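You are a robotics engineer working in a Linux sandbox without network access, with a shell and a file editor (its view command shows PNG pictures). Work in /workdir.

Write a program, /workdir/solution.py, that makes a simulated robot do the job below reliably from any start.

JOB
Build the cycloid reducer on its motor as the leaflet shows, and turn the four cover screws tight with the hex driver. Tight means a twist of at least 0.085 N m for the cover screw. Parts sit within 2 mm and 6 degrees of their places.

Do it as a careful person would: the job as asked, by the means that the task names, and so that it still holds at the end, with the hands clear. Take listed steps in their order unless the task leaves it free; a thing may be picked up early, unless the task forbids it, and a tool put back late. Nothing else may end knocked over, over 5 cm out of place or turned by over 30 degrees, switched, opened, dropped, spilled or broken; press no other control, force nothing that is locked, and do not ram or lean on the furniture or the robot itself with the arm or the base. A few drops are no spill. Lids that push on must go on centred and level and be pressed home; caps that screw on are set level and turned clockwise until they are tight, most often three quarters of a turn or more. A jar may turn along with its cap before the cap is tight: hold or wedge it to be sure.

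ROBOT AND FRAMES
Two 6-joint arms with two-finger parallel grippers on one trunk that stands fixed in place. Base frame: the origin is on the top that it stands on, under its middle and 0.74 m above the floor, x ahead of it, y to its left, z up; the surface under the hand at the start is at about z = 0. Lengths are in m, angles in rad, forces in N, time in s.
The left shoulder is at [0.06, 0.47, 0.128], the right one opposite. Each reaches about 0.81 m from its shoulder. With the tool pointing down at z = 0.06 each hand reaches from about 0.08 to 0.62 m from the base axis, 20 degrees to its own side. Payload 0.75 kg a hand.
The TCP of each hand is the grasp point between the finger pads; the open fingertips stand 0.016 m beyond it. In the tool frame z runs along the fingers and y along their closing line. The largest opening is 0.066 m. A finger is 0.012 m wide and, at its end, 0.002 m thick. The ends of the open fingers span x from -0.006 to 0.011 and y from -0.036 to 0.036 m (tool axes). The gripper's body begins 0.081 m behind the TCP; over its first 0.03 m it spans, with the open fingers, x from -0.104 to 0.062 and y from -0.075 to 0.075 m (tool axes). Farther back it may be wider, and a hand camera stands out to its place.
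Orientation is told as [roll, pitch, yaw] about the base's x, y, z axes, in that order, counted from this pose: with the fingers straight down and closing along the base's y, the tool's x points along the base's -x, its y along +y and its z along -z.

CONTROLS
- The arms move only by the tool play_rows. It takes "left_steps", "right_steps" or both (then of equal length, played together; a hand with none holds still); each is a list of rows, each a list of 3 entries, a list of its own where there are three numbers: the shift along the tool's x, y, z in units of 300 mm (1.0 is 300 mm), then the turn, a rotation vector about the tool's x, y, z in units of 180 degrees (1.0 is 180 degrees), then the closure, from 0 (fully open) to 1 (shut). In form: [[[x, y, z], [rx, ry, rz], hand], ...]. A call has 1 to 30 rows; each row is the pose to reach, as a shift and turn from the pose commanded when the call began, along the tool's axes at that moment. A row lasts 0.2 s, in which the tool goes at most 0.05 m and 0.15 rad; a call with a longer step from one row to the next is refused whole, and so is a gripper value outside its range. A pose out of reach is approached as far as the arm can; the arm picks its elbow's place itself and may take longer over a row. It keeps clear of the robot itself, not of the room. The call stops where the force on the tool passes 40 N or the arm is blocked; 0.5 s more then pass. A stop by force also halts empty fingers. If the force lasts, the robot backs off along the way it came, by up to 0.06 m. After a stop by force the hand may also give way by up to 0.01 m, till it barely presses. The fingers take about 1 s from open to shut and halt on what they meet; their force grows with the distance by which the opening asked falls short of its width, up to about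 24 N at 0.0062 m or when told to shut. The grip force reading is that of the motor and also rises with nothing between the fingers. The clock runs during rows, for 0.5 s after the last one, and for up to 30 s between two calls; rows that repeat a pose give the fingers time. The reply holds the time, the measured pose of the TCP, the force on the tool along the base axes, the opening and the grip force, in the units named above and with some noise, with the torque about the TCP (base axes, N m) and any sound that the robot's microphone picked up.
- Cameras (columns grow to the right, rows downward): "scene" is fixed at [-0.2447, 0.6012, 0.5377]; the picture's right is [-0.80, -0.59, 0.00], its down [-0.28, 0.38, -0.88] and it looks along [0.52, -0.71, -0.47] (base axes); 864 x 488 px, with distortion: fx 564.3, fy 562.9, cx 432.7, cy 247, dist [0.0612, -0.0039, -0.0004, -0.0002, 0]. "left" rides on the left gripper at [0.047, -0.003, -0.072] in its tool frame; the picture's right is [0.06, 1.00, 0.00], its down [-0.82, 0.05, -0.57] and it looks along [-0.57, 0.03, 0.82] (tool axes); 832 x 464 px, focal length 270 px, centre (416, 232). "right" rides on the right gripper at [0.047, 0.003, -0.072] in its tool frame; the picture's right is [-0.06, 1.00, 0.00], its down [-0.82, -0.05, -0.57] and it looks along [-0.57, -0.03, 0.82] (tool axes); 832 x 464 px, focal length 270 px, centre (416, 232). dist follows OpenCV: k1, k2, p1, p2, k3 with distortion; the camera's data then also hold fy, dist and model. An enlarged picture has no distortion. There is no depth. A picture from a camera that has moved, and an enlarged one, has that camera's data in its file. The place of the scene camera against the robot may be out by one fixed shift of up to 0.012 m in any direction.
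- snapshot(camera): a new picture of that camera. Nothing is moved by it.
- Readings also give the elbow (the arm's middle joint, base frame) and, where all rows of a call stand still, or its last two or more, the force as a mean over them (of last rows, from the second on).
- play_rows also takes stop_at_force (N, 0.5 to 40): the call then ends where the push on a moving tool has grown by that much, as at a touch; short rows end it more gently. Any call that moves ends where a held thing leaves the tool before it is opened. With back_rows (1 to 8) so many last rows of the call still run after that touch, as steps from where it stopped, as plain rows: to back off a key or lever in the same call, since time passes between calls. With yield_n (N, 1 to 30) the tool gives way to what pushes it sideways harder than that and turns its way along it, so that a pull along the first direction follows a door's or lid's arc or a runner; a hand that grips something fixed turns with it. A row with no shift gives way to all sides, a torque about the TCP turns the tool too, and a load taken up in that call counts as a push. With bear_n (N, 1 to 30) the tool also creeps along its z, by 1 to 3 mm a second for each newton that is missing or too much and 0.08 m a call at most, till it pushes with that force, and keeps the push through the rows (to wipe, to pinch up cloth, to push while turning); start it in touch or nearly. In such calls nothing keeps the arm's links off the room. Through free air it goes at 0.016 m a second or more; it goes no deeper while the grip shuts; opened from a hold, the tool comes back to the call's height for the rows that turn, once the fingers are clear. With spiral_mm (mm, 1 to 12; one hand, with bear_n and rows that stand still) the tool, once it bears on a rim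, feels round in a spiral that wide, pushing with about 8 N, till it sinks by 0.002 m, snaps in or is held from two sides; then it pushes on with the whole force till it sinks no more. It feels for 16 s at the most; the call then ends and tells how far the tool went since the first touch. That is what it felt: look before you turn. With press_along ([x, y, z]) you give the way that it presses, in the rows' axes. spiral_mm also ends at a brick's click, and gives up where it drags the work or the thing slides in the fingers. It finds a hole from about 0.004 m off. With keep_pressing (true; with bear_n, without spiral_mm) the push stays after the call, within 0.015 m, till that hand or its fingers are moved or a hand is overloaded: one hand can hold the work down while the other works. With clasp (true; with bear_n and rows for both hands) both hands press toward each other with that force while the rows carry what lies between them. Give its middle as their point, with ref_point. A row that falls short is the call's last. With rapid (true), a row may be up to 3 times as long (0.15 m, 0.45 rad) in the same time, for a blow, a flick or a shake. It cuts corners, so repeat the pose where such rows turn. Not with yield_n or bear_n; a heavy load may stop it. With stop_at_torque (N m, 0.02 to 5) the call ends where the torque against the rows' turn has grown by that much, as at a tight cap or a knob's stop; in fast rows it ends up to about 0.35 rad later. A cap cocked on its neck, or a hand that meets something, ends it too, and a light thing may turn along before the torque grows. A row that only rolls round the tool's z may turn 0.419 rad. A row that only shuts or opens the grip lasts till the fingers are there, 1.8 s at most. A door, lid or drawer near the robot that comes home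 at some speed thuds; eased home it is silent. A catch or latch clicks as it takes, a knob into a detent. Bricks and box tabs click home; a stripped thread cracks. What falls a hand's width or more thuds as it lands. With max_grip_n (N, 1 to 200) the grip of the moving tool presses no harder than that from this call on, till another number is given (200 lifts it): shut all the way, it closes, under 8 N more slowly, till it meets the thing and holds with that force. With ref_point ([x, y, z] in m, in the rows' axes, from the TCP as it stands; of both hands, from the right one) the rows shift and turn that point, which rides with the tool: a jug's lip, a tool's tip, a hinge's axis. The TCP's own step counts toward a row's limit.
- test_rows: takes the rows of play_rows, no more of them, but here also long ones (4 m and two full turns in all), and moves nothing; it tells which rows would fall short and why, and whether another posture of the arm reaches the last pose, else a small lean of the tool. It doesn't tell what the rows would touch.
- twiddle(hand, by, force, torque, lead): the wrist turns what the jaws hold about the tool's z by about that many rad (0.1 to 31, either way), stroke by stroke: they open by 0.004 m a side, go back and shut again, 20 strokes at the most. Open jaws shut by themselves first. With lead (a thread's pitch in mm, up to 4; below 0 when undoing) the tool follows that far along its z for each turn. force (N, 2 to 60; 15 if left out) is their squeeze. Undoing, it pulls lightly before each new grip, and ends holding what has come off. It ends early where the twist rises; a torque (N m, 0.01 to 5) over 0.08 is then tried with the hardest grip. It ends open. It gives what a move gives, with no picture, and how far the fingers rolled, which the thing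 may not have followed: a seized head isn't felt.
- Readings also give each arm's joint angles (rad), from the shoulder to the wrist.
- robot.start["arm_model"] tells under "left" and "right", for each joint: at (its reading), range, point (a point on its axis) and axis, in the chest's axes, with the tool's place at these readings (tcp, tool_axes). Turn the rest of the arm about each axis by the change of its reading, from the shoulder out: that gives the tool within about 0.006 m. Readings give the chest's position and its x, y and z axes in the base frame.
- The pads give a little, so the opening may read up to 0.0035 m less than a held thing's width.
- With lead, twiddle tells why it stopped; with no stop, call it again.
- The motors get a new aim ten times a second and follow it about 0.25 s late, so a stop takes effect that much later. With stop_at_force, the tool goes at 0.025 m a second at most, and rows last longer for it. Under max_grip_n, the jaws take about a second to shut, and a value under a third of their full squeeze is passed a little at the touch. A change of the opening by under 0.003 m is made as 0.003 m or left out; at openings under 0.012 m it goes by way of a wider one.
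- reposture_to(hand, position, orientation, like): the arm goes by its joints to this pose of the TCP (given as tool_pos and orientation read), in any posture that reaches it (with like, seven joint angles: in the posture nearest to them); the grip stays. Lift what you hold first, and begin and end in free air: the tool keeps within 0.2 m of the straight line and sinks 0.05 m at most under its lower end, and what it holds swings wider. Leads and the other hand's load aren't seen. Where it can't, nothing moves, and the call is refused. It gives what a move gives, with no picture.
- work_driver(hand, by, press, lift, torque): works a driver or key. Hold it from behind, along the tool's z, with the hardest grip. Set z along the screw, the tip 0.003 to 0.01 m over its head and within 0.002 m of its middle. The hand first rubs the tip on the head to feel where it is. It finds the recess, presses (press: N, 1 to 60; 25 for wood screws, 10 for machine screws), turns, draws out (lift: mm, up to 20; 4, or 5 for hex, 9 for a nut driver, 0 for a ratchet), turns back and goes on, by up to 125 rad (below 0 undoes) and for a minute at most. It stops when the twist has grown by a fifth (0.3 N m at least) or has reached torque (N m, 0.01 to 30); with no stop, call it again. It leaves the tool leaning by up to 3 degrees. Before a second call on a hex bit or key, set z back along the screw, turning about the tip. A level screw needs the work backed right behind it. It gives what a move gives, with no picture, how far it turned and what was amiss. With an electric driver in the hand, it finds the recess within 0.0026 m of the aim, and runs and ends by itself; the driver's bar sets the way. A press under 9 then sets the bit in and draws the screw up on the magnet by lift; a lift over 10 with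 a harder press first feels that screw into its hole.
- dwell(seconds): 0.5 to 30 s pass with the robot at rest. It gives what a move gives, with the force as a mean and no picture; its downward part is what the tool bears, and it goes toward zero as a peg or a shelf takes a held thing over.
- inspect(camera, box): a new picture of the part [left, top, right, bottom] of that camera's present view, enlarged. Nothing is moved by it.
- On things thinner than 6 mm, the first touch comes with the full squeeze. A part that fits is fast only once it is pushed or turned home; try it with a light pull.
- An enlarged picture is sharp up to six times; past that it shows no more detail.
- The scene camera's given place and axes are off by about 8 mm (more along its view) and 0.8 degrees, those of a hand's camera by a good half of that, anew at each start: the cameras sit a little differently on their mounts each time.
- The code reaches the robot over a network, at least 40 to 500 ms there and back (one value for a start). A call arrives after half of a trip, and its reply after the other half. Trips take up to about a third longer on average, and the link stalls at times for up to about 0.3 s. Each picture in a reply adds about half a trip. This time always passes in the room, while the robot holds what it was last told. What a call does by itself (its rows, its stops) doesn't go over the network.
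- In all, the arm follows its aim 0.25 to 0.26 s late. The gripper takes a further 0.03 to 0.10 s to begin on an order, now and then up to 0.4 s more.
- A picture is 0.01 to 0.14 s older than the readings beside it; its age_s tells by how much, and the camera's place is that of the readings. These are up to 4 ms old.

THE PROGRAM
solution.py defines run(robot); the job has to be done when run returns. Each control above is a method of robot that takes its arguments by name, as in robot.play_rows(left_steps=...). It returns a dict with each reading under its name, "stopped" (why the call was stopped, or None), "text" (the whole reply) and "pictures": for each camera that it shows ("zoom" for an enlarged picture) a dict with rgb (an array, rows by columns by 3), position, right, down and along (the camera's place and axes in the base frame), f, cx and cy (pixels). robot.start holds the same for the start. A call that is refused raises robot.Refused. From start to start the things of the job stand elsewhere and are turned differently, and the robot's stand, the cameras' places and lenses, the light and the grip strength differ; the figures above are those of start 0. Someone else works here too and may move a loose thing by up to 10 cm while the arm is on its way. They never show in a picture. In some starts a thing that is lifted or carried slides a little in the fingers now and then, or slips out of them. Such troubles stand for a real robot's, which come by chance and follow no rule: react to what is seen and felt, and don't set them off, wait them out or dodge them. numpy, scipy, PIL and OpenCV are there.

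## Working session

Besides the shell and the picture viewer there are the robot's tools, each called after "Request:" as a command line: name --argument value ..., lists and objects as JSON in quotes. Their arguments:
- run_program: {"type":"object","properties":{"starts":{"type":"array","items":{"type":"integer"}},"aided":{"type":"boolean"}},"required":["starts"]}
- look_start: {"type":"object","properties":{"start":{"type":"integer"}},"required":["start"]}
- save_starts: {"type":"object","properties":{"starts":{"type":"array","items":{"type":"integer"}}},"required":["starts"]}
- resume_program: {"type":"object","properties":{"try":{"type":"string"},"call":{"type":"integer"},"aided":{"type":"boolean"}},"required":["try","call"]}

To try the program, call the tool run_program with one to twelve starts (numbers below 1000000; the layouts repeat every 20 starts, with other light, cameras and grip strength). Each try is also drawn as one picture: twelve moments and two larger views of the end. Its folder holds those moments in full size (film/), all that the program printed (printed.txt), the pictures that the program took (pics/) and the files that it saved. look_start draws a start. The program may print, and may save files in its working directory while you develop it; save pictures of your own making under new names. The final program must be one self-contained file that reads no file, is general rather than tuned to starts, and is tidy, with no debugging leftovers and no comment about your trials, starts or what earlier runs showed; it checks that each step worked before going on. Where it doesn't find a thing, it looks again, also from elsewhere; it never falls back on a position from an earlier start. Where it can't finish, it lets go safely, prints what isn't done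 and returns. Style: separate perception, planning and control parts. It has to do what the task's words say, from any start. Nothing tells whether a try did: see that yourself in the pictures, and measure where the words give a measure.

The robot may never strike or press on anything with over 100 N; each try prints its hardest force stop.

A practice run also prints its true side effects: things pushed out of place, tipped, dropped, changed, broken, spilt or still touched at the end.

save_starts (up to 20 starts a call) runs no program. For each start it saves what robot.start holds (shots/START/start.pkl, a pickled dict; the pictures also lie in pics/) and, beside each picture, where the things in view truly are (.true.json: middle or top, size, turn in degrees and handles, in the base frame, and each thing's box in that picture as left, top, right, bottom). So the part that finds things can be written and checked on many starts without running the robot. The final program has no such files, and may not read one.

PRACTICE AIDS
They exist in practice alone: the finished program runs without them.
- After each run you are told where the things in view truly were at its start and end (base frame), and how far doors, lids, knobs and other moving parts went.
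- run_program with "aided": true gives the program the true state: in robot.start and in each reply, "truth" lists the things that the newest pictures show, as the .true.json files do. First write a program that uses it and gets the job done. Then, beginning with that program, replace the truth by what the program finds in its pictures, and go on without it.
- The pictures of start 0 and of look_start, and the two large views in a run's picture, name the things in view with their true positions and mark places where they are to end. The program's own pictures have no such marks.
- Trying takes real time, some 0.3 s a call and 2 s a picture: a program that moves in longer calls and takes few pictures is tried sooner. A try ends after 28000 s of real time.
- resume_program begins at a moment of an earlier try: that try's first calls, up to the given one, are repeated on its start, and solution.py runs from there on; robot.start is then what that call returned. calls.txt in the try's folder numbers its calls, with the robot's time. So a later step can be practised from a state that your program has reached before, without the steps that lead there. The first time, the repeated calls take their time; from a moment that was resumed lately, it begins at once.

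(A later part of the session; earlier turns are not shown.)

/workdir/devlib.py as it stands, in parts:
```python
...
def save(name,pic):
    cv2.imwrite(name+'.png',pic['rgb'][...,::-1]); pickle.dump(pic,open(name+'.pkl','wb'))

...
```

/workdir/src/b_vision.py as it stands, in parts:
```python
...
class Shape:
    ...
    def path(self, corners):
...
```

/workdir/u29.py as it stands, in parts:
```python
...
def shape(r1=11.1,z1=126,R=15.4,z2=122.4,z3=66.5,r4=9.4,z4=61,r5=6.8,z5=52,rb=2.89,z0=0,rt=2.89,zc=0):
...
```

View /tmp/z251.png

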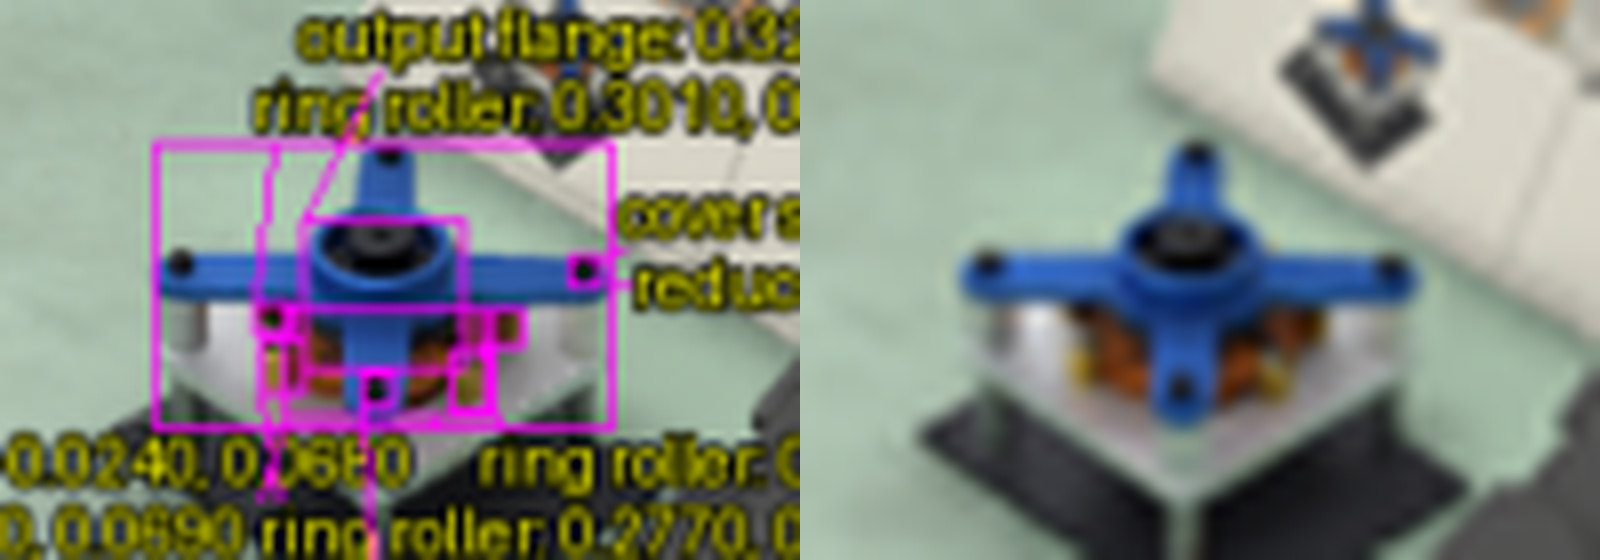

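Request:
run_program --starts '[262,264,266,270,272,274,275,277,278,279]'

```text
start 262: the program ran to its end; ended at 3030 s after 1923 calls; force stops 0; side effects: none; picture: runs/093_start262/film.png
truly, at the start (base frame, m): ring roller middle [0.328, 0.356, 0.008], turned 152.0 degrees; ring roller middle [0.417, 0.232, 0.008], turned 163.0 degrees; ring roller middle [0.315, 0.125, 0.008], turned -12.0 degrees; ring roller middle [0.261, -0.049, 0.008], turned 7.0 degrees; ring roller middle [0.382, -0.228, 0.008], turned -144.0 degrees; ring roller middle [0.267, -0.126, 0.008], turned -146.0 degrees; ring roller middle [0.371, 0.281, 0.008], turned -108.0 degrees; eccentric cam middle [0.31, 0.203, 0.009], turned -179.0 degrees; cycloid disc middle [0.127, 0.084, 0.009], turned -112.0 degrees; output flange middle [0.434, 0.138, 0.025], turned 82.0 degrees; output bearing middle [0.461, -0.148, 0.006], turned 51.0 degrees; reducer cover middle [0.386, -0.392, 0.01], turned -46.0 degrees; cover screw middle [0.482, -0.204, 0.004], turned 140.0 degrees; cover screw middle [0.229, -0.062, 0.004], turned -158.0 degrees; cover screw middle [0.387, -0.155, 0.004], turned 91.0 degrees; cover screw middle [0.187, -0.133, 0.004], turned 137.0 degrees
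truly, at the end (base frame, m): ring roller middle [0.336, -0.057, 0.068], turned -178.0 degrees; ring roller middle [0.389, 0.01, 0.068], turned 161.0 degrees; ring roller middle [0.351, 0.01, 0.068], turned -68.0 degrees; ring roller middle [0.37, -0.074, 0.068], turned -9.0 degrees; ring roller middle [0.413, -0.02, 0.068], turned -20.0 degrees; ring roller middle [0.405, -0.057, 0.068], turned -162.0 degrees; ring roller middle [0.327, -0.02, 0.068], turned -134.0 degrees; eccentric cam middle [0.37, -0.033, 0.069], turned -91.0 degrees; cycloid disc middle [0.37, -0.033, 0.069], turned -150.0 degrees; output flange middle [0.37, -0.03, 0.086], turned 90.0 degrees; output bearing middle [0.37, -0.03, 0.088], turned 65.0 degrees; reducer cover middle [0.37, -0.03, 0.096], turned 0.0 degrees; cover screw middle [0.318, 0.022, 0.088], turned 154.0 degrees; cover screw middle [0.318, -0.082, 0.088], turned 121.0 degrees; cover screw middle [0.422, -0.082, 0.088], turned 147.0 degrees; cover screw middle [0.422, 0.022, 0.088], turned -96.0 degrees
Trying again, since the roller is not under the fingers
The reducer is built and its screws are tight.

start 264: the program ran to its end; ended at 2923 s after 1852 calls; force stops 0; side effects: none; picture: runs/093_start264/film.png
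truly, at the start (base frame, m): ring roller middle [0.19, 0.11, 0.008], turned -22.0 degrees; ring roller middle [0.413, 0.095, 0.008], turned -92.0 degrees; ring roller middle [0.299, 0.115, 0.008], turned 10.0 degrees; ring roller middle [0.353, 0.138, 0.008], turned 112.0 degrees; ring roller middle [0.354, 0.086, 0.008], turned 127.0 degrees; ring roller middle [0.114, 0.245, 0.008], turned 26.0 degrees; ring roller middle [0.126, 0.017, 0.008], turned -147.0 degrees; eccentric cam middle [0.236, -0.097, 0.009], turned 39.0 degrees; cycloid disc middle [0.265, 0.275, 0.009], turned 61.0 degrees; output flange middle [0.439, 0.329, 0.025], turned -103.0 degrees; output bearing middle [0.131, -0.209, 0.006], turned 128.0 degrees; reducer cover middle [0.315, -0.414, 0.01], turned 98.0 degrees; cover screw middle [0.086, -0.343, 0.004], turned -143.0 degrees; cover screw middle [0.141, -0.025, 0.004], turned 125.0 degrees; cover screw middle [0.402, -0.318, 0.004], turned -127.0 degrees; cover screw middle [0.29, -0.319, 0.004], turned -170.0 degrees
truly, at the end (base frame, m): ring roller middle [0.354, -0.058, 0.068], turned 13.0 degrees; ring roller middle [0.363, -0.02, 0.068], turned -123.0 degrees; ring roller middle [0.277, -0.02, 0.068], turned -4.0 degrees; ring roller middle [0.301, 0.01, 0.068], turned 87.0 degrees; ring roller middle [0.339, 0.009, 0.068], turned 127.0 degrees; ring roller middle [0.286, -0.057, 0.068], turned 14.0 degrees; ring roller middle [0.32, -0.074, 0.068], turned 178.0 degrees; cycloid disc middle [0.32, -0.033, 0.069], turned 30.0 degrees; output flange middle [0.32, -0.03, 0.086], turned -151.0 degrees; output bearing middle [0.32, -0.03, 0.088], turned 113.0 degrees; reducer cover middle [0.319, -0.03, 0.096], turned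 180.0 degrees; cover screw middle [0.268, 0.022, 0.088], turned 148.0 degrees; cover screw middle [0.372, 0.022, 0.088], turned -54.0 degrees; cover screw middle [0.372, -0.082, 0.088], turned -161.0 degrees; cover screw middle [0.268, -0.082, 0.088], turned -75.0 degrees; stubby hex driver middle [0.286, -0.255, 0.067], turned -89.0 degrees
The reducer is built and its screws are tight.

start 266: the program ran to its end; ended at 3110 s after 1944 calls; force stops 0; side effects: none; picture: runs/093_start266/film.png
truly, at the start (base frame, m): ring roller middle [0.41, -0.139, 0.008], turned 43.0 degrees; ring roller middle [0.422, 0.015, 0.008], turned -27.0 degrees; ring roller middle [0.244, 0.181, 0.008], turned 141.0 degrees; ring roller middle [0.241, 0.374, 0.008], turned -71.0 degrees; ring roller middle [0.398, 0.234, 0.008], turned 22.0 degrees; ring roller middle [0.193, 0.074, 0.008], turned -14.0 degrees; eccentric cam middle [0.293, 0.143, 0.009], turned -105.0 degrees; cycloid disc middle [0.389, 0.133, 0.009], turned -152.0 degrees; output flange middle [0.128, -0.039, 0.025], turned -52.0 degrees; output bearing middle [0.403, -0.212, 0.006], turned 159.0 degrees; reducer cover middle [0.255, -0.459, 0.01], turned 54.0 degrees; cover screw middle [0.265, -0.182, 0.004], turned 108.0 degrees; cover screw middle [0.203, -0.046, 0.004], turned -63.0 degrees; cover screw middle [0.543, -0.266, 0.004], turned 76.0 degrees; cover screw middle [0.4, -0.314, 0.004], turned 26.0 degrees; stubby hex driver middle [0.285, -0.255, 0.067], turned -90.0 degrees
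truly, at the end (base frame, m): ring roller middle [0.32, -0.074, 0.068], turned 57.0 degrees; ring roller middle [0.286, -0.058, 0.068], turned -41.0 degrees; ring roller middle [0.339, 0.01, 0.068], turned 140.0 degrees; ring roller middle [0.301, 0.01, 0.068], turned -101.0 degrees; ring roller middle [0.363, -0.02, 0.068], turned -5.0 degrees; ring roller middle [0.354, -0.058, 0.068], turned -27.0 degrees; eccentric cam middle [0.32, -0.033, 0.069], turned -92.0 degrees; cycloid disc middle [0.32, -0.033, 0.069], turned -150.0 degrees; output flange middle [0.32, -0.03, 0.086], turned -29.0 degrees; output bearing middle [0.32, -0.031, 0.088], turned -171.0 degrees; reducer cover middle [0.319, -0.031, 0.096], turned 90.0 degrees; cover screw middle [0.268, -0.082, 0.088], turned -50.0 degrees; cover screw middle [0.372, 0.022, 0.088], turned 157.0 degrees; cover screw middle [0.268, 0.022, 0.088], turned -19.0 degrees; cover screw middle [0.372, -0.082, 0.088], turned -67.0 degrees; stubby hex driver middle [0.285, -0.255, 0.067], turned -91.0 degrees
The reducer is built and its screws are tight.

start 270: the program ran to its end; ended at 2718 s after 1487 calls; force stops 0; side effects: none; picture: runs/093_start270/film.png
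truly, at the start (base frame, m): ring roller middle [0.258, 0.071, 0.008], turned 151.0 degrees; ring roller middle [0.192, 0.027, 0.008], turned 114.0 degrees; ring roller middle [0.139, 0.117, 0.008], turned 128.0 degrees; ring roller middle [0.443, 0.011, 0.008], turned 64.0 degrees; ring roller middle [0.554, 0.188, 0.008], turned 94.0 degrees; ring roller middle [0.027, 0.188, 0.008], turned 22.0 degrees; ring roller middle [0.077, -0.009, 0.008], turned -15.0 degrees; eccentric cam middle [0.146, 0.017, 0.009], turned -24.0 degrees; cycloid disc middle [0.291, 0.156, 0.009], turned -3.0 degrees; output flange middle [0.397, 0.104, 0.025], turned 178.0 degrees; output bearing middle [0.178, -0.107, 0.006], turned 26.0 degrees; reducer cover middle [0.415, -0.408, 0.01], turned -18.0 degrees; cover screw middle [0.451, -0.158, 0.004], turned -47.0 degrees; cover screw middle [0.308, -0.44, 0.004], turned -26.0 degrees; cover screw middle [0.346, -0.247, 0.004], turned 27.0 degrees; cover screw middle [0.359, -0.202, 0.004], turned 99.0 degrees
truly, at the end (base frame, m): ring roller middle [0.354, -0.107, 0.068], turned 106.0 degrees; ring roller middle [0.32, -0.124, 0.068], turned 84.0 degrees; ring roller middle [0.363, -0.07, 0.068], turned 99.0 degrees; ring roller middle [0.277, -0.07, 0.068], turned 49.0 degrees; ring roller middle [0.286, -0.107, 0.068], turned 34.0 degrees; ring roller middle [0.339, -0.04, 0.068], turned 40.0 degrees; cycloid disc middle [0.32, -0.083, 0.069], turned 90.0 degrees; output flange middle [0.32, -0.08, 0.086], turned 150.0 degrees; output bearing middle [0.32, -0.08, 0.088], turned 11.0 degrees; reducer cover middle [0.32, -0.08, 0.096], turned 0.0 degrees; cover screw middle [0.372, -0.028, 0.088], turned 16.0 degrees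; cover screw middle [0.372, -0.132, 0.088], turned 150.0 degrees; cover screw middle [0.268, -0.132, 0.088], turned 90.0 degrees; cover screw middle [0.268, -0.028, 0.088], turned 143.0 degrees; stubby hex driver middle [0.285, -0.304, 0.067], turned -90.0 degrees
The reducer is built and its screws are tight.

start 272: the program ran to its end; ended at 3198 s after 1781 calls; force stops 0; side effects: none; picture: runs/093_start272/film.png
truly, at the start (base frame, m): ring roller middle [0.287, 0.0, 0.008], turned -34.0 degrees; ring roller middle [0.481, -0.022, 0.008], turned -25.0 degrees; ring roller middle [0.226, -0.054, 0.008], turned -169.0 degrees; ring roller middle [0.424, 0.402, 0.008], turned 126.0 degrees; ring roller middle [0.299, 0.145, 0.008], turned 132.0 degrees; ring roller middle [0.28, 0.22, 0.008], turned 32.0 degrees; ring roller middle [0.543, 0.221, 0.008], turned -66.0 degrees; eccentric cam middle [0.254, 0.087, 0.009], turned 145.0 degrees; cycloid disc middle [0.412, 0.285, 0.009], turned -79.0 degrees; output flange middle [0.415, 0.141, 0.025], turned -63.0 degrees; output bearing middle [0.213, 0.006, 0.006], turned -86.0 degrees; reducer cover middle [0.454, -0.402, 0.01], turned -144.0 degrees; cover screw middle [0.163, -0.358, 0.004], turned -154.0 degrees; cover screw middle [0.348, 0.084, 0.004], turned -24.0 degrees; cover screw middle [0.131, -0.011, 0.004], turned 112.0 degrees; cover screw middle [0.399, -0.149, 0.004], turned -169.0 degrees
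truly, at the end (base frame, m): ring roller middle [0.404, -0.057, 0.068], turned -50.0 degrees; ring roller middle [0.335, -0.057, 0.068], turned 75.0 degrees; ring roller middle [0.37, -0.074, 0.068], turned 176.0 degrees; ring roller middle [0.327, -0.02, 0.068], turned 80.0 degrees; ring roller middle [0.389, 0.01, 0.068], turned 152.0 degrees; ring roller middle [0.351, 0.01, 0.068], turned 16.0 degrees; ring roller middle [0.413, -0.02, 0.068], turned -96.0 degrees; eccentric cam middle [0.37, -0.033, 0.069], turned -89.0 degrees; cycloid disc middle [0.37, -0.032, 0.069], turned -152.0 degrees; output flange middle [0.37, -0.03, 0.086], turned -90.0 degrees; output bearing middle [0.37, -0.03, 0.088], turned -101.0 degrees; reducer cover middle [0.37, -0.03, 0.096], turned -90.0 degrees; cover screw middle [0.422, 0.022, 0.088], turned -115.0 degrees; cover screw middle [0.422, -0.082, 0.088], turned 134.0 degrees; cover screw middle [0.318, 0.022, 0.088], turned 16.0 degrees; cover screw middle [0.318, -0.082, 0.088], turned 135.0 degrees
The reducer is built and its screws are tight.

start 274: the program ran to its end; ended at 2507 s after 1424 calls; force stops 0; side effects: none; picture: runs/093_start274/film.png
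truly, at the start (base frame, m): ring roller middle [0.339, 0.122, 0.008], turned -90.0 degrees; ring roller middle [0.339, 0.187, 0.008], turned 104.0 degrees; ring roller middle [0.252, 0.193, 0.008], turned 87.0 degrees; ring roller middle [0.297, 0.049, 0.008], turned -37.0 degrees; ring roller middle [0.215, -0.163, 0.008], turned -73.0 degrees; ring roller middle [0.202, 0.168, 0.008], turned 93.0 degrees; ring roller middle [0.082, 0.112, 0.008], turned 106.0 degrees; eccentric cam middle [0.426, -0.096, 0.009], turned 52.0 degrees; cycloid disc middle [0.302, 0.338, 0.009], turned 72.0 degrees; output flange middle [0.102, 0.22, 0.025], turned 98.0 degrees; output bearing middle [0.417, -0.308, 0.006], turned -143.0 degrees; reducer cover middle [0.442, -0.434, 0.01], turned 168.0 degrees; cover screw middle [0.243, -0.198, 0.004], turned -115.0 degrees; cover screw middle [0.356, -0.251, 0.004], turned -93.0 degrees; cover screw middle [0.002, -0.19, 0.004], turned -116.0 degrees; cover screw middle [0.171, -0.182, 0.004], turned -128.0 degrees
truly, at the end (base frame, m): ring roller middle [0.339, -0.04, 0.068], turned -103.0 degrees; ring roller middle [0.301, -0.04, 0.068], turned 119.0 degrees; ring roller middle [0.277, -0.07, 0.068], turned 86.0 degrees; ring roller middle [0.355, -0.107, 0.068], turned -7.0 degrees; ring roller middle [0.32, -0.124, 0.068], turned -87.0 degrees; ring roller middle [0.286, -0.107, 0.068], turned -162.0 degrees; ring roller middle [0.363, -0.07, 0.068], turned 73.0 degrees; eccentric cam middle [0.32, -0.083, 0.069], turned -90.0 degrees; cycloid disc middle [0.32, -0.082, 0.069], turned 150.0 degrees; output flange middle [0.32, -0.08, 0.086], turned -150.0 degrees; output bearing middle [0.32, -0.08, 0.088], turned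 -113.0 degrees; reducer cover middle [0.32, -0.08, 0.096], turned 180.0 degrees; cover screw middle [0.268, -0.132, 0.088], turned 142.0 degrees; cover screw middle [0.268, -0.028, 0.088], turned -5.0 degrees; cover screw middle [0.372, -0.132, 0.088], turned -179.0 degrees; cover screw middle [0.372, -0.028, 0.088], turned 5.0 degrees
The reducer is built and its screws are tight.

start 275: the program ran to its end; ended at 2997 s after 1612 calls; force stops 0; side effects: none; picture: runs/093_start275/film.png
truly, at the start (base frame, m): ring roller middle [0.315, 0.112, 0.008], turned -36.0 degrees; ring roller middle [0.354, -0.136, 0.008], turned -127.0 degrees; ring roller middle [0.172, -0.081, 0.008], turned -38.0 degrees; ring roller middle [0.214, 0.318, 0.008], turned -36.0 degrees; ring roller middle [0.099, -0.023, 0.008], turned -116.0 degrees; ring roller middle [0.394, 0.07, 0.008], turned 136.0 degrees; ring roller middle [0.368, 0.017, 0.008], turned -179.0 degrees; eccentric cam middle [0.116, 0.171, 0.009], turned -105.0 degrees; cycloid disc middle [0.211, 0.214, 0.009], turned 97.0 degrees; output flange middle [0.208, 0.108, 0.025], turned -152.0 degrees; reducer cover middle [0.357, -0.408, 0.01], turned 112.0 degrees; cover screw middle [0.273, 0.141, 0.004], turned 108.0 degrees; cover screw middle [0.06, -0.341, 0.004], turned 173.0 degrees; cover screw middle [0.303, -0.152, 0.004], turned 136.0 degrees; cover screw middle [0.316, -0.277, 0.004], turned -178.0 degrees; leaflet middle [0.527, 0.005, 0.133], turned -93.0 degrees
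truly, at the end (base frame, m): ring roller middle [0.251, 0.01, 0.068], turned -52.0 degrees; ring roller middle [0.313, -0.02, 0.068], turned -127.0 degrees; ring roller middle [0.27, -0.074, 0.068], turned -53.0 degrees; ring roller middle [0.236, -0.057, 0.068], turned -85.0 degrees; ring roller middle [0.304, -0.057, 0.068], turned -147.0 degrees; ring roller middle [0.289, 0.01, 0.068], turned 120.0 degrees; ring roller middle [0.227, -0.02, 0.068], turned -179.0 degrees; cycloid disc middle [0.27, -0.033, 0.069], turned 90.0 degrees; output flange middle [0.27, -0.03, 0.086], turned -150.0 degrees; output bearing middle [0.27, -0.031, 0.088], turned 177.0 degrees; reducer cover middle [0.27, -0.031, 0.096], turned -180.0 degrees; cover screw middle [0.322, -0.082, 0.088], turned 93.0 degrees; cover screw middle [0.218, 0.022, 0.088], turned 128.0 degrees; cover screw middle [0.218, -0.082, 0.088], turned 143.0 degrees; cover screw middle [0.322, 0.022, 0.088], turned 122.0 degrees; stubby hex driver middle [0.235, -0.255, 0.067], turned -90.0 degrees
Trying again, since the roller is not under the fingers
The reducer is built and its screws are tight.

start 277: the program ran to its end; ended at 3148 s after 2062 calls; force stops 0; side effects: none; picture: runs/093_start277/film.png
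truly, at the start (base frame, m): ring roller middle [0.373, -0.024, 0.008], turned 62.0 degrees; ring roller middle [0.152, 0.17, 0.008], turned -2.0 degrees; ring roller middle [0.066, 0.063, 0.008], turned -165.0 degrees; ring roller middle [0.413, 0.368, 0.008], turned 93.0 degrees; ring roller middle [0.404, -0.062, 0.008], turned -166.0 degrees; ring roller middle [0.189, 0.311, 0.008], turned 177.0 degrees; ring roller middle [0.138, 0.238, 0.008], turned -139.0 degrees; eccentric cam middle [0.249, 0.243, 0.009], turned 10.0 degrees; cycloid disc middle [0.231, 0.405, 0.009], turned 103.0 degrees; output flange middle [0.103, -0.051, 0.025], turned 150.0 degrees; output bearing middle [0.336, -0.109, 0.006], turned 37.0 degrees; reducer cover middle [0.398, -0.318, 0.01], turned 157.0 degrees; cover screw middle [0.178, -0.03, 0.004], turned 24.0 degrees; cover screw middle [0.144, 0.063, 0.004], turned 95.0 degrees; cover screw middle [0.107, -0.302, 0.004], turned -75.0 degrees; cover screw middle [0.271, -0.296, 0.004], turned -28.0 degrees
truly, at the end (base frame, m): ring roller middle [0.227, 0.03, 0.068], turned 78.0 degrees; ring roller middle [0.289, 0.06, 0.068], turned 13.0 degrees; ring roller middle [0.304, -0.008, 0.068], turned 179.0 degrees; ring roller middle [0.313, 0.03, 0.068], turned 47.0 degrees; ring roller middle [0.27, -0.024, 0.068], turned -151.0 degrees; ring roller middle [0.235, -0.007, 0.068], turned 160.0 degrees; ring roller middle [0.251, 0.06, 0.068], turned -139.0 degrees; eccentric cam middle [0.27, 0.017, 0.069], turned -90.0 degrees; cycloid disc middle [0.27, 0.017, 0.069], turned 30.0 degrees; output flange middle [0.27, 0.02, 0.086], turned 149.0 degrees; output bearing middle [0.27, 0.02, 0.088], turned 50.0 degrees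; reducer cover middle [0.27, 0.02, 0.096], turned -179.0 degrees; cover screw middle [0.322, -0.032, 0.088], turned -62.0 degrees; cover screw middle [0.322, 0.072, 0.088], turned 41.0 degrees; cover screw middle [0.218, 0.072, 0.088], turned -175.0 degrees; cover screw middle [0.218, -0.032, 0.088], turned -67.0 degrees
Trying again, since the roller is not under the fingers
The reducer is built and its screws are tight.

start 278: the program ran to its end; ended at 2752 s after 1682 calls; force stops 0; side effects: none; picture: runs/093_start278/film.png
truly, at the start (base frame, m): ring roller middle [0.433, -0.129, 0.008], turned -129.0 degrees; ring roller middle [0.214, -0.026, 0.008], turned 15.0 degrees; ring roller middle [0.429, 0.164, 0.008], turned 49.0 degrees; ring roller middle [0.267, 0.082, 0.008], turned 79.0 degrees; ring roller middle [0.129, 0.332, 0.008], turned 52.0 degrees; ring roller middle [0.136, 0.123, 0.008], turned 20.0 degrees; ring roller middle [0.188, 0.242, 0.008], turned -86.0 degrees; eccentric cam middle [0.092, 0.189, 0.009], turned 103.0 degrees; cycloid disc middle [0.32, 0.343, 0.009], turned -140.0 degrees; output flange middle [0.35, 0.177, 0.025], turned -152.0 degrees; output bearing middle [0.395, 0.088, 0.006], turned 121.0 degrees; reducer cover middle [0.396, -0.418, 0.01], turned -13.0 degrees; cover screw middle [0.216, -0.082, 0.004], turned 19.0 degrees; cover screw middle [0.225, 0.074, 0.004], turned 162.0 degrees; cover screw middle [0.254, -0.175, 0.004], turned 44.0 degrees; cover screw middle [0.449, -0.258, 0.004], turned -130.0 degrees
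truly, at the end (base frame, m): ring roller middle [0.355, -0.058, 0.068], turned -113.0 degrees; ring roller middle [0.32, -0.074, 0.068], turned 5.0 degrees; ring roller middle [0.363, -0.02, 0.068], turned 31.0 degrees; ring roller middle [0.339, 0.01, 0.068], turned 64.0 degrees; ring roller middle [0.286, -0.058, 0.068], turned 176.0 degrees; ring roller middle [0.301, 0.01, 0.068], turned 34.0 degrees; ring roller middle [0.277, -0.02, 0.068], turned -98.0 degrees; cycloid disc middle [0.32, -0.033, 0.069], turned 150.0 degrees; output flange middle [0.32, -0.03, 0.086], turned 150.0 degrees; output bearing middle [0.32, -0.03, 0.088], turned 121.0 degrees; reducer cover middle [0.32, -0.03, 0.096], turned 0.0 degrees; cover screw middle [0.372, 0.022, 0.088], turned -91.0 degrees; cover screw middle [0.268, 0.022, 0.088], turned 143.0 degrees; cover screw middle [0.268, -0.082, 0.088], turned 128.0 degrees; cover screw middle [0.372, -0.082, 0.088], turned -173.0 degrees; stubby hex driver middle [0.285, -0.255, 0.067], turned -90.0 degrees
Trying again, since the disc is not on its seat
The reducer is built and its screws are tight.

start 279: the program ran to its end; ended at 3569 s after 1765 calls; force stops 0; side effects: none; picture: runs/093_start279/film.png
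truly, at the start (base frame, m): ring roller middle [0.449, 0.027, 0.008], turned -161.0 degrees; ring roller middle [0.175, 0.307, 0.008], turned 76.0 degrees; ring roller middle [0.267, 0.102, 0.008], turned 104.0 degrees; ring roller middle [0.336, 0.351, 0.008], turned 152.0 degrees; ring roller middle [0.438, 0.132, 0.008], turned -35.0 degrees; ring roller middle [0.412, 0.023, 0.008], turned -169.0 degrees; ring roller middle [0.217, 0.029, 0.008], turned -110.0 degrees; eccentric cam middle [0.228, 0.243, 0.009], turned 136.0 degrees; cycloid disc middle [0.503, 0.338, 0.009], turned 80.0 degrees; output flange middle [0.359, 0.148, 0.025], turned -117.0 degrees; output bearing middle [0.441, -0.075, 0.006], turned 84.0 degrees; reducer cover middle [0.414, -0.373, 0.01], turned 23.0 degrees; cover screw middle [0.466, -0.18, 0.004], turned -37.0 degrees; cover screw middle [0.236, -0.433, 0.004], turned 102.0 degrees; cover screw middle [0.365, -0.2, 0.004], turned -27.0 degrees; cover screw middle [0.191, -0.139, 0.004], turned -160.0 degrees
truly, at the end (base frame, m): ring roller middle [0.355, -0.058, 0.068], turned -161.0 degrees; ring roller middle [0.339, 0.01, 0.068], turned 106.0 degrees; ring roller middle [0.301, 0.01, 0.068], turned 105.0 degrees; ring roller middle [0.363, -0.02, 0.068], turned -72.0 degrees; ring roller middle [0.286, -0.057, 0.068], turned -146.0 degrees; ring roller middle [0.32, -0.074, 0.068], turned -126.0 degrees; eccentric cam middle [0.32, -0.033, 0.069], turned -90.0 degrees; cycloid disc middle [0.32, -0.033, 0.069], turned 30.0 degrees; output flange middle [0.32, -0.03, 0.086], turned -151.0 degrees; output bearing middle [0.32, -0.03, 0.088], turned 97.0 degrees; reducer cover middle [0.32, -0.03, 0.096], turned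 89.0 degrees; cover screw middle [0.372, -0.082, 0.088], turned -76.0 degrees; cover screw middle [0.372, 0.022, 0.088], turned 124.0 degrees; cover screw middle [0.268, -0.082, 0.088], turned -62.0 degrees; cover screw middle [0.268, 0.022, 0.088], turned 128.0 degrees; stubby hex driver middle [0.285, -0.255, 0.067], turned -88.0 degrees
The reducer is built and its screws are tight.
```

```bash
cd /workdir; for s in 266 270 279; do ls runs/093_start$s/film; ls runs/093_start$s/pics | wc -l; ls runs/093_start$s/pics | grep -v json | tail -12; done
```

```text
00_0s.png
01_82s.png
02_143s.png
03_295s.png
04_564s.png
05_773s.png
06_1064s.png
07_1311s.png
08_1795s.png
09_2448s.png
10_2714s.png
11_3110s.png
612
916_zoom.png
923_zoom.png
930_zoom.png
938_zoom.png
945_zoom.png
952_zoom.png
959_zoom.png
966_zoom.png
973_zoom.png
981_zoom.png
988_zoom.png
995_zoom.png
00_0s.png
01_64s.png
02_157s.png
03_260s.png
04_404s.png
05_620s.png
06_945s.png
07_1166s.png
08_1441s.png
09_1775s.png
10_2421s.png
11_2718s.png
458
903_zoom.png
910_zoom.png
918_zoom.png
925_zoom.png
932_zoom.png
939_zoom.png
946_zoom.png
954_zoom.png
961_zoom.png
968_zoom.png
982_zoom.png
997_zoom.png
00_0s.png
01_94s.png
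02_163s.png
03_337s.png
04_639s.png
05_882s.png
06_1209s.png
07_1490s.png
08_2039s.png
09_2782s.png
10_3086s.png
11_3569s.png
568
940_zoom.png
946_zoom.png
953_zoom.png
960_zoom.png
967_zoom.png
975_zoom.png
982_zoom.png
988_zoom.png
994_zoom.png
996_zoom.png
997_zoom.png
998_zoom.png
```

```bash
cd /workdir && python3 - <<'E'
from PIL import Image, ImageDraw
import glob
rows=[]
for s in (266,270,279):
    fs=sorted(glob.glob(f'runs/093_start{s}/film/*.png'))
    rows.append([fs[5],fs[6],fs[11]])
im=Image.open(rows[0][0]); print(im.size)
W,H=600,340
o=Image.new('RGB',(W*3,H*3))
for r,row in enumerate(rows):
    for c,f in enumerate(row):
        a=Image.open(f).convert('RGB').resize((W,H)); ImageDraw.Draw(a).text((4,4),f,fill=(255,0,0)); o.paste(a,(c*W,r*H))
o.save('/tmp/m093.png')
E
```

```text
(640, 400)
```

View /tmp/m093.png

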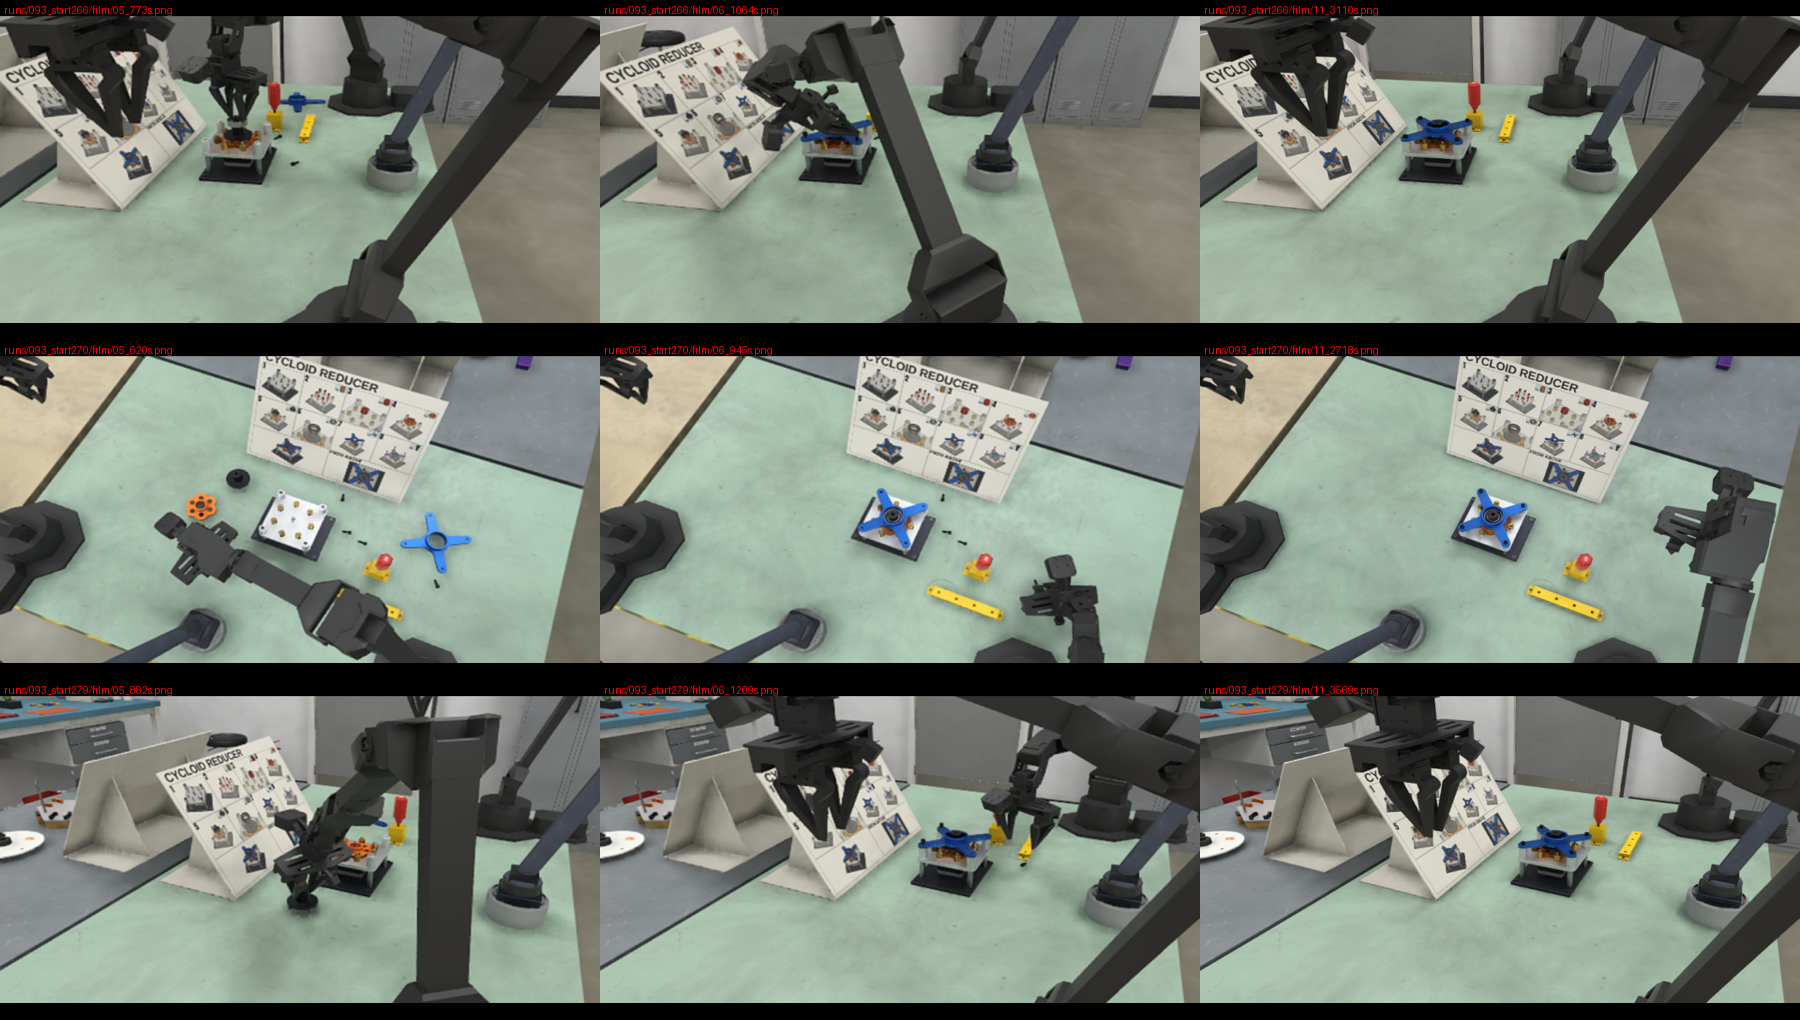

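```bash
cd /workdir && python3 - <<'E'
from PIL import Image, ImageDraw
import glob,re,os
sel=[]
for s,(t0,t1) in ((266,(470,680)),(279,(560,800))):
    T={}
    for l in open(f'runs/093_start{s}/calls.txt'):
        m=re.match(r'(\d+) ([\d.]+) s',l)
        if m: T[int(m[1])]=float(m[2])
    fs=[(int(os.path.basename(f).split('_')[0]),f) for f in glob.glob(f'runs/093_start{s}/pics/*.png')]
    fs=[(n,f) for n,f in sorted(fs) if t0<=T.get(n,-1)<=t1]
    print(s,len(fs))
    step=max(1,len(fs)/15)
    sel+= [(fs[int(i*step)][1],T[fs[int(i*step)][0]]) for i in range(min(15,len(fs)))]
W,H=360,260
o=Image.new('RGB',(W*5,H*6))
for i,(f,t) in enumerate(sel):
    a=Image.open(f).convert('RGB'); a.thumbnail((W,H)); ImageDraw.Draw(a).text((4,4),f[14:]+f' {t}',fill=(255,0,0)); o.paste(a,(i%5*W,i//5*H))
o.save('/tmp/m093b.png')
E
```

```text
266 22
279 19
```

View /tmp/m093b.png

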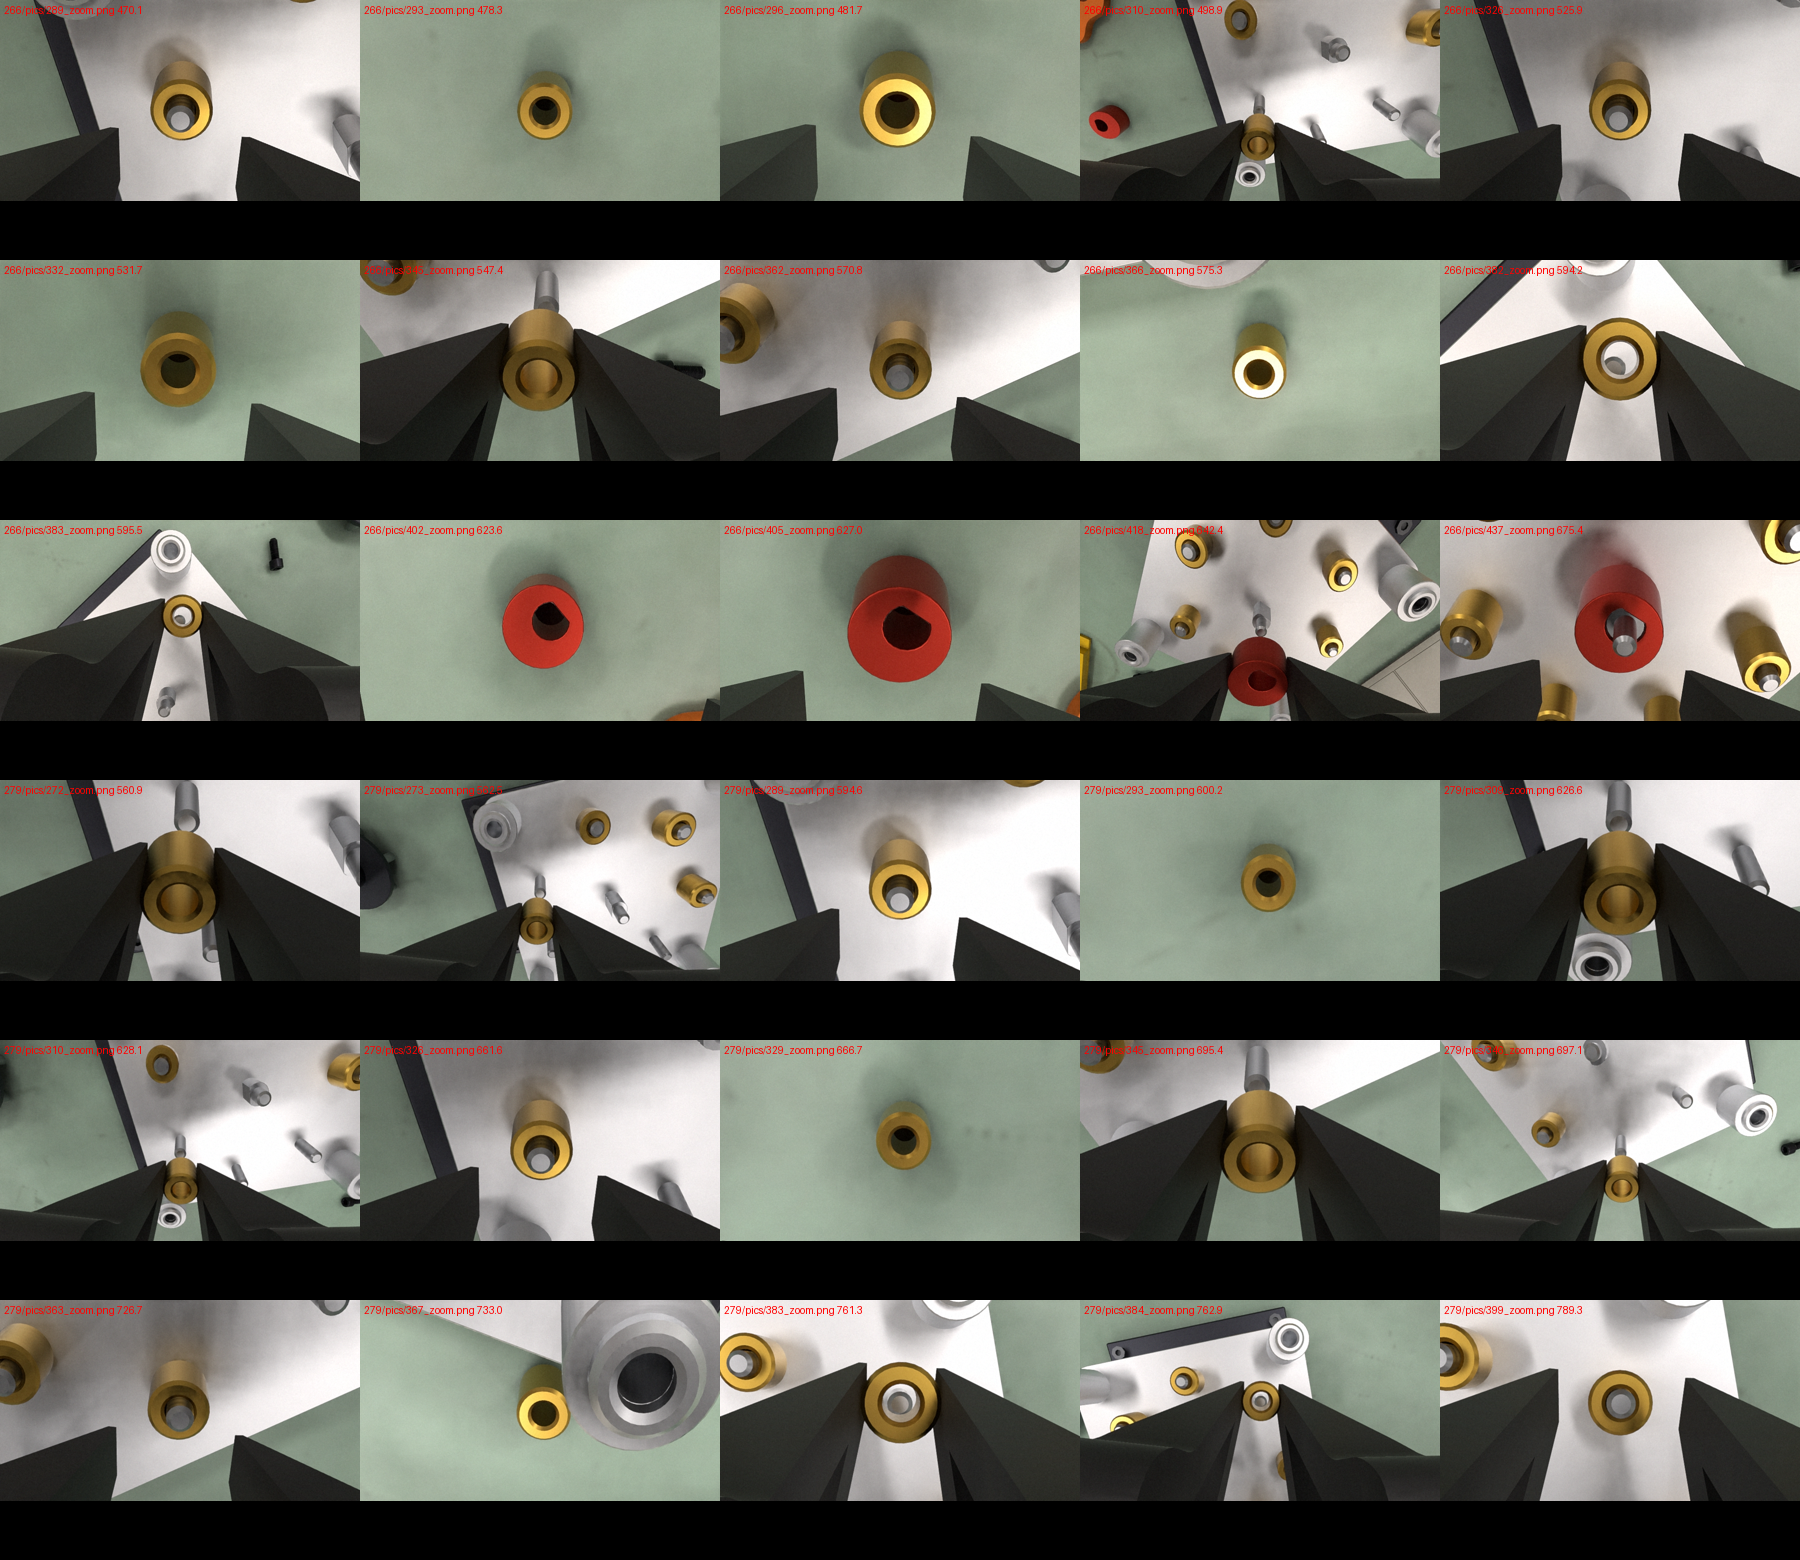

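```bash
cd /workdir && grep -n "not on its seat\|not under the fingers" solution.py; python3 - <<'E'
from PIL import Image, ImageDraw
import numpy as np, cv2
import glob,re,os
def pics(s):
    T={}
    for l in open(f'runs/093_start{s}/calls.txt'):
        m=re.match(r'(\d+) ([\d.]+) s',l)
        if m: T[int(m[1])]=float(m[2])
    fs=[(int(os.path.basename(f).split('_')[0]),f) for f in glob.glob(f'runs/093_start{s}/pics/*.png')]
    return [(n,f,T.get(n,-1)) for n,f in sorted(fs)]
sel=[]
for n,f,t in pics(278):
    if not 450<t<1300: continue
    h=cv2.cvtColor(cv2.imread(f),cv2.COLOR_BGR2HSV)
    fr=((h[...,0]>6)&(h[...,0]<16)&(h[...,1]>150)).mean()
    if fr>0.04: sel.append((f,t))
sel=sel[:20]
W,H=360,204
o=Image.new('RGB',(W*5,H*4))
for i,(f,t) in enumerate(sel):
    a=Image.open(f).convert('RGB'); a.thumbnail((W,H)); ImageDraw.Draw(a).text((4,4),f[14:]+f' {t}',fill=(255,0,0)); o.paste(a,(i%5*W,i//5*H))
o.save('/tmp/m093c.png')
for s in (262,275,277):
    P=[p for p in pics(s) if 100<p[2]<900]
    out=[]
    for i,(n,f,t) in enumerate(P):
        if 'zoom' not in f: continue
        h=cv2.cvtColor(cv2.imread(f),cv2.COLOR_BGR2HSV); hh,ww=h.shape[:2]
        c=h[int(hh*.35):int(hh*.65),int(ww*.42):int(ww*.58)]
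        fr=((c[...,0]>35)&(c[...,0]<95)).mean()
        if fr>0.9: out.append((n,t))
    print(s,out)
E
```

```text
2166:            raise Trouble("the %s is not under the fingers" % kind.name)
2331:            raise Trouble("the %s is not on its seat" % seat.kind.name)
262 [(57, 126.4), (64, 135.2), (70, 141.4), (79, 161.4), (81, 166.7), (83, 170.6), (85, 173.6), (87, 176.0), (249, 416.9), (254, 422.9), (256, 425.3), (258, 427.5), (260, 432.3), (262, 432.6), (264, 435.1), (269, 441.0), (271, 443.4), (275, 447.5), (545, 812.4), (548, 821.2)]
275 [(38, 106.3), (54, 136.0), (65, 152.8), (69, 157.1), (80, 184.0), (84, 192.5), (149, 328.3), (153, 333.5), (158, 340.6), (160, 343.4), (162, 346.1), (168, 354.3), (172, 359.5), (174, 362.4), (176, 365.2), (178, 367.6)]
277 [(57, 125.3), (61, 130.8), (64, 133.9), (70, 140.1), (72, 142.6), (79, 155.4), (81, 162.7), (83, 168.0), (185, 333.3), (191, 342.2), (195, 346.5), (199, 351.4), (201, 354.5), (204, 356.9), (207, 360.2), (209, 362.6), (211, 364.9), (213, 367.3), (559, 810.1), (563, 814.8)]
```

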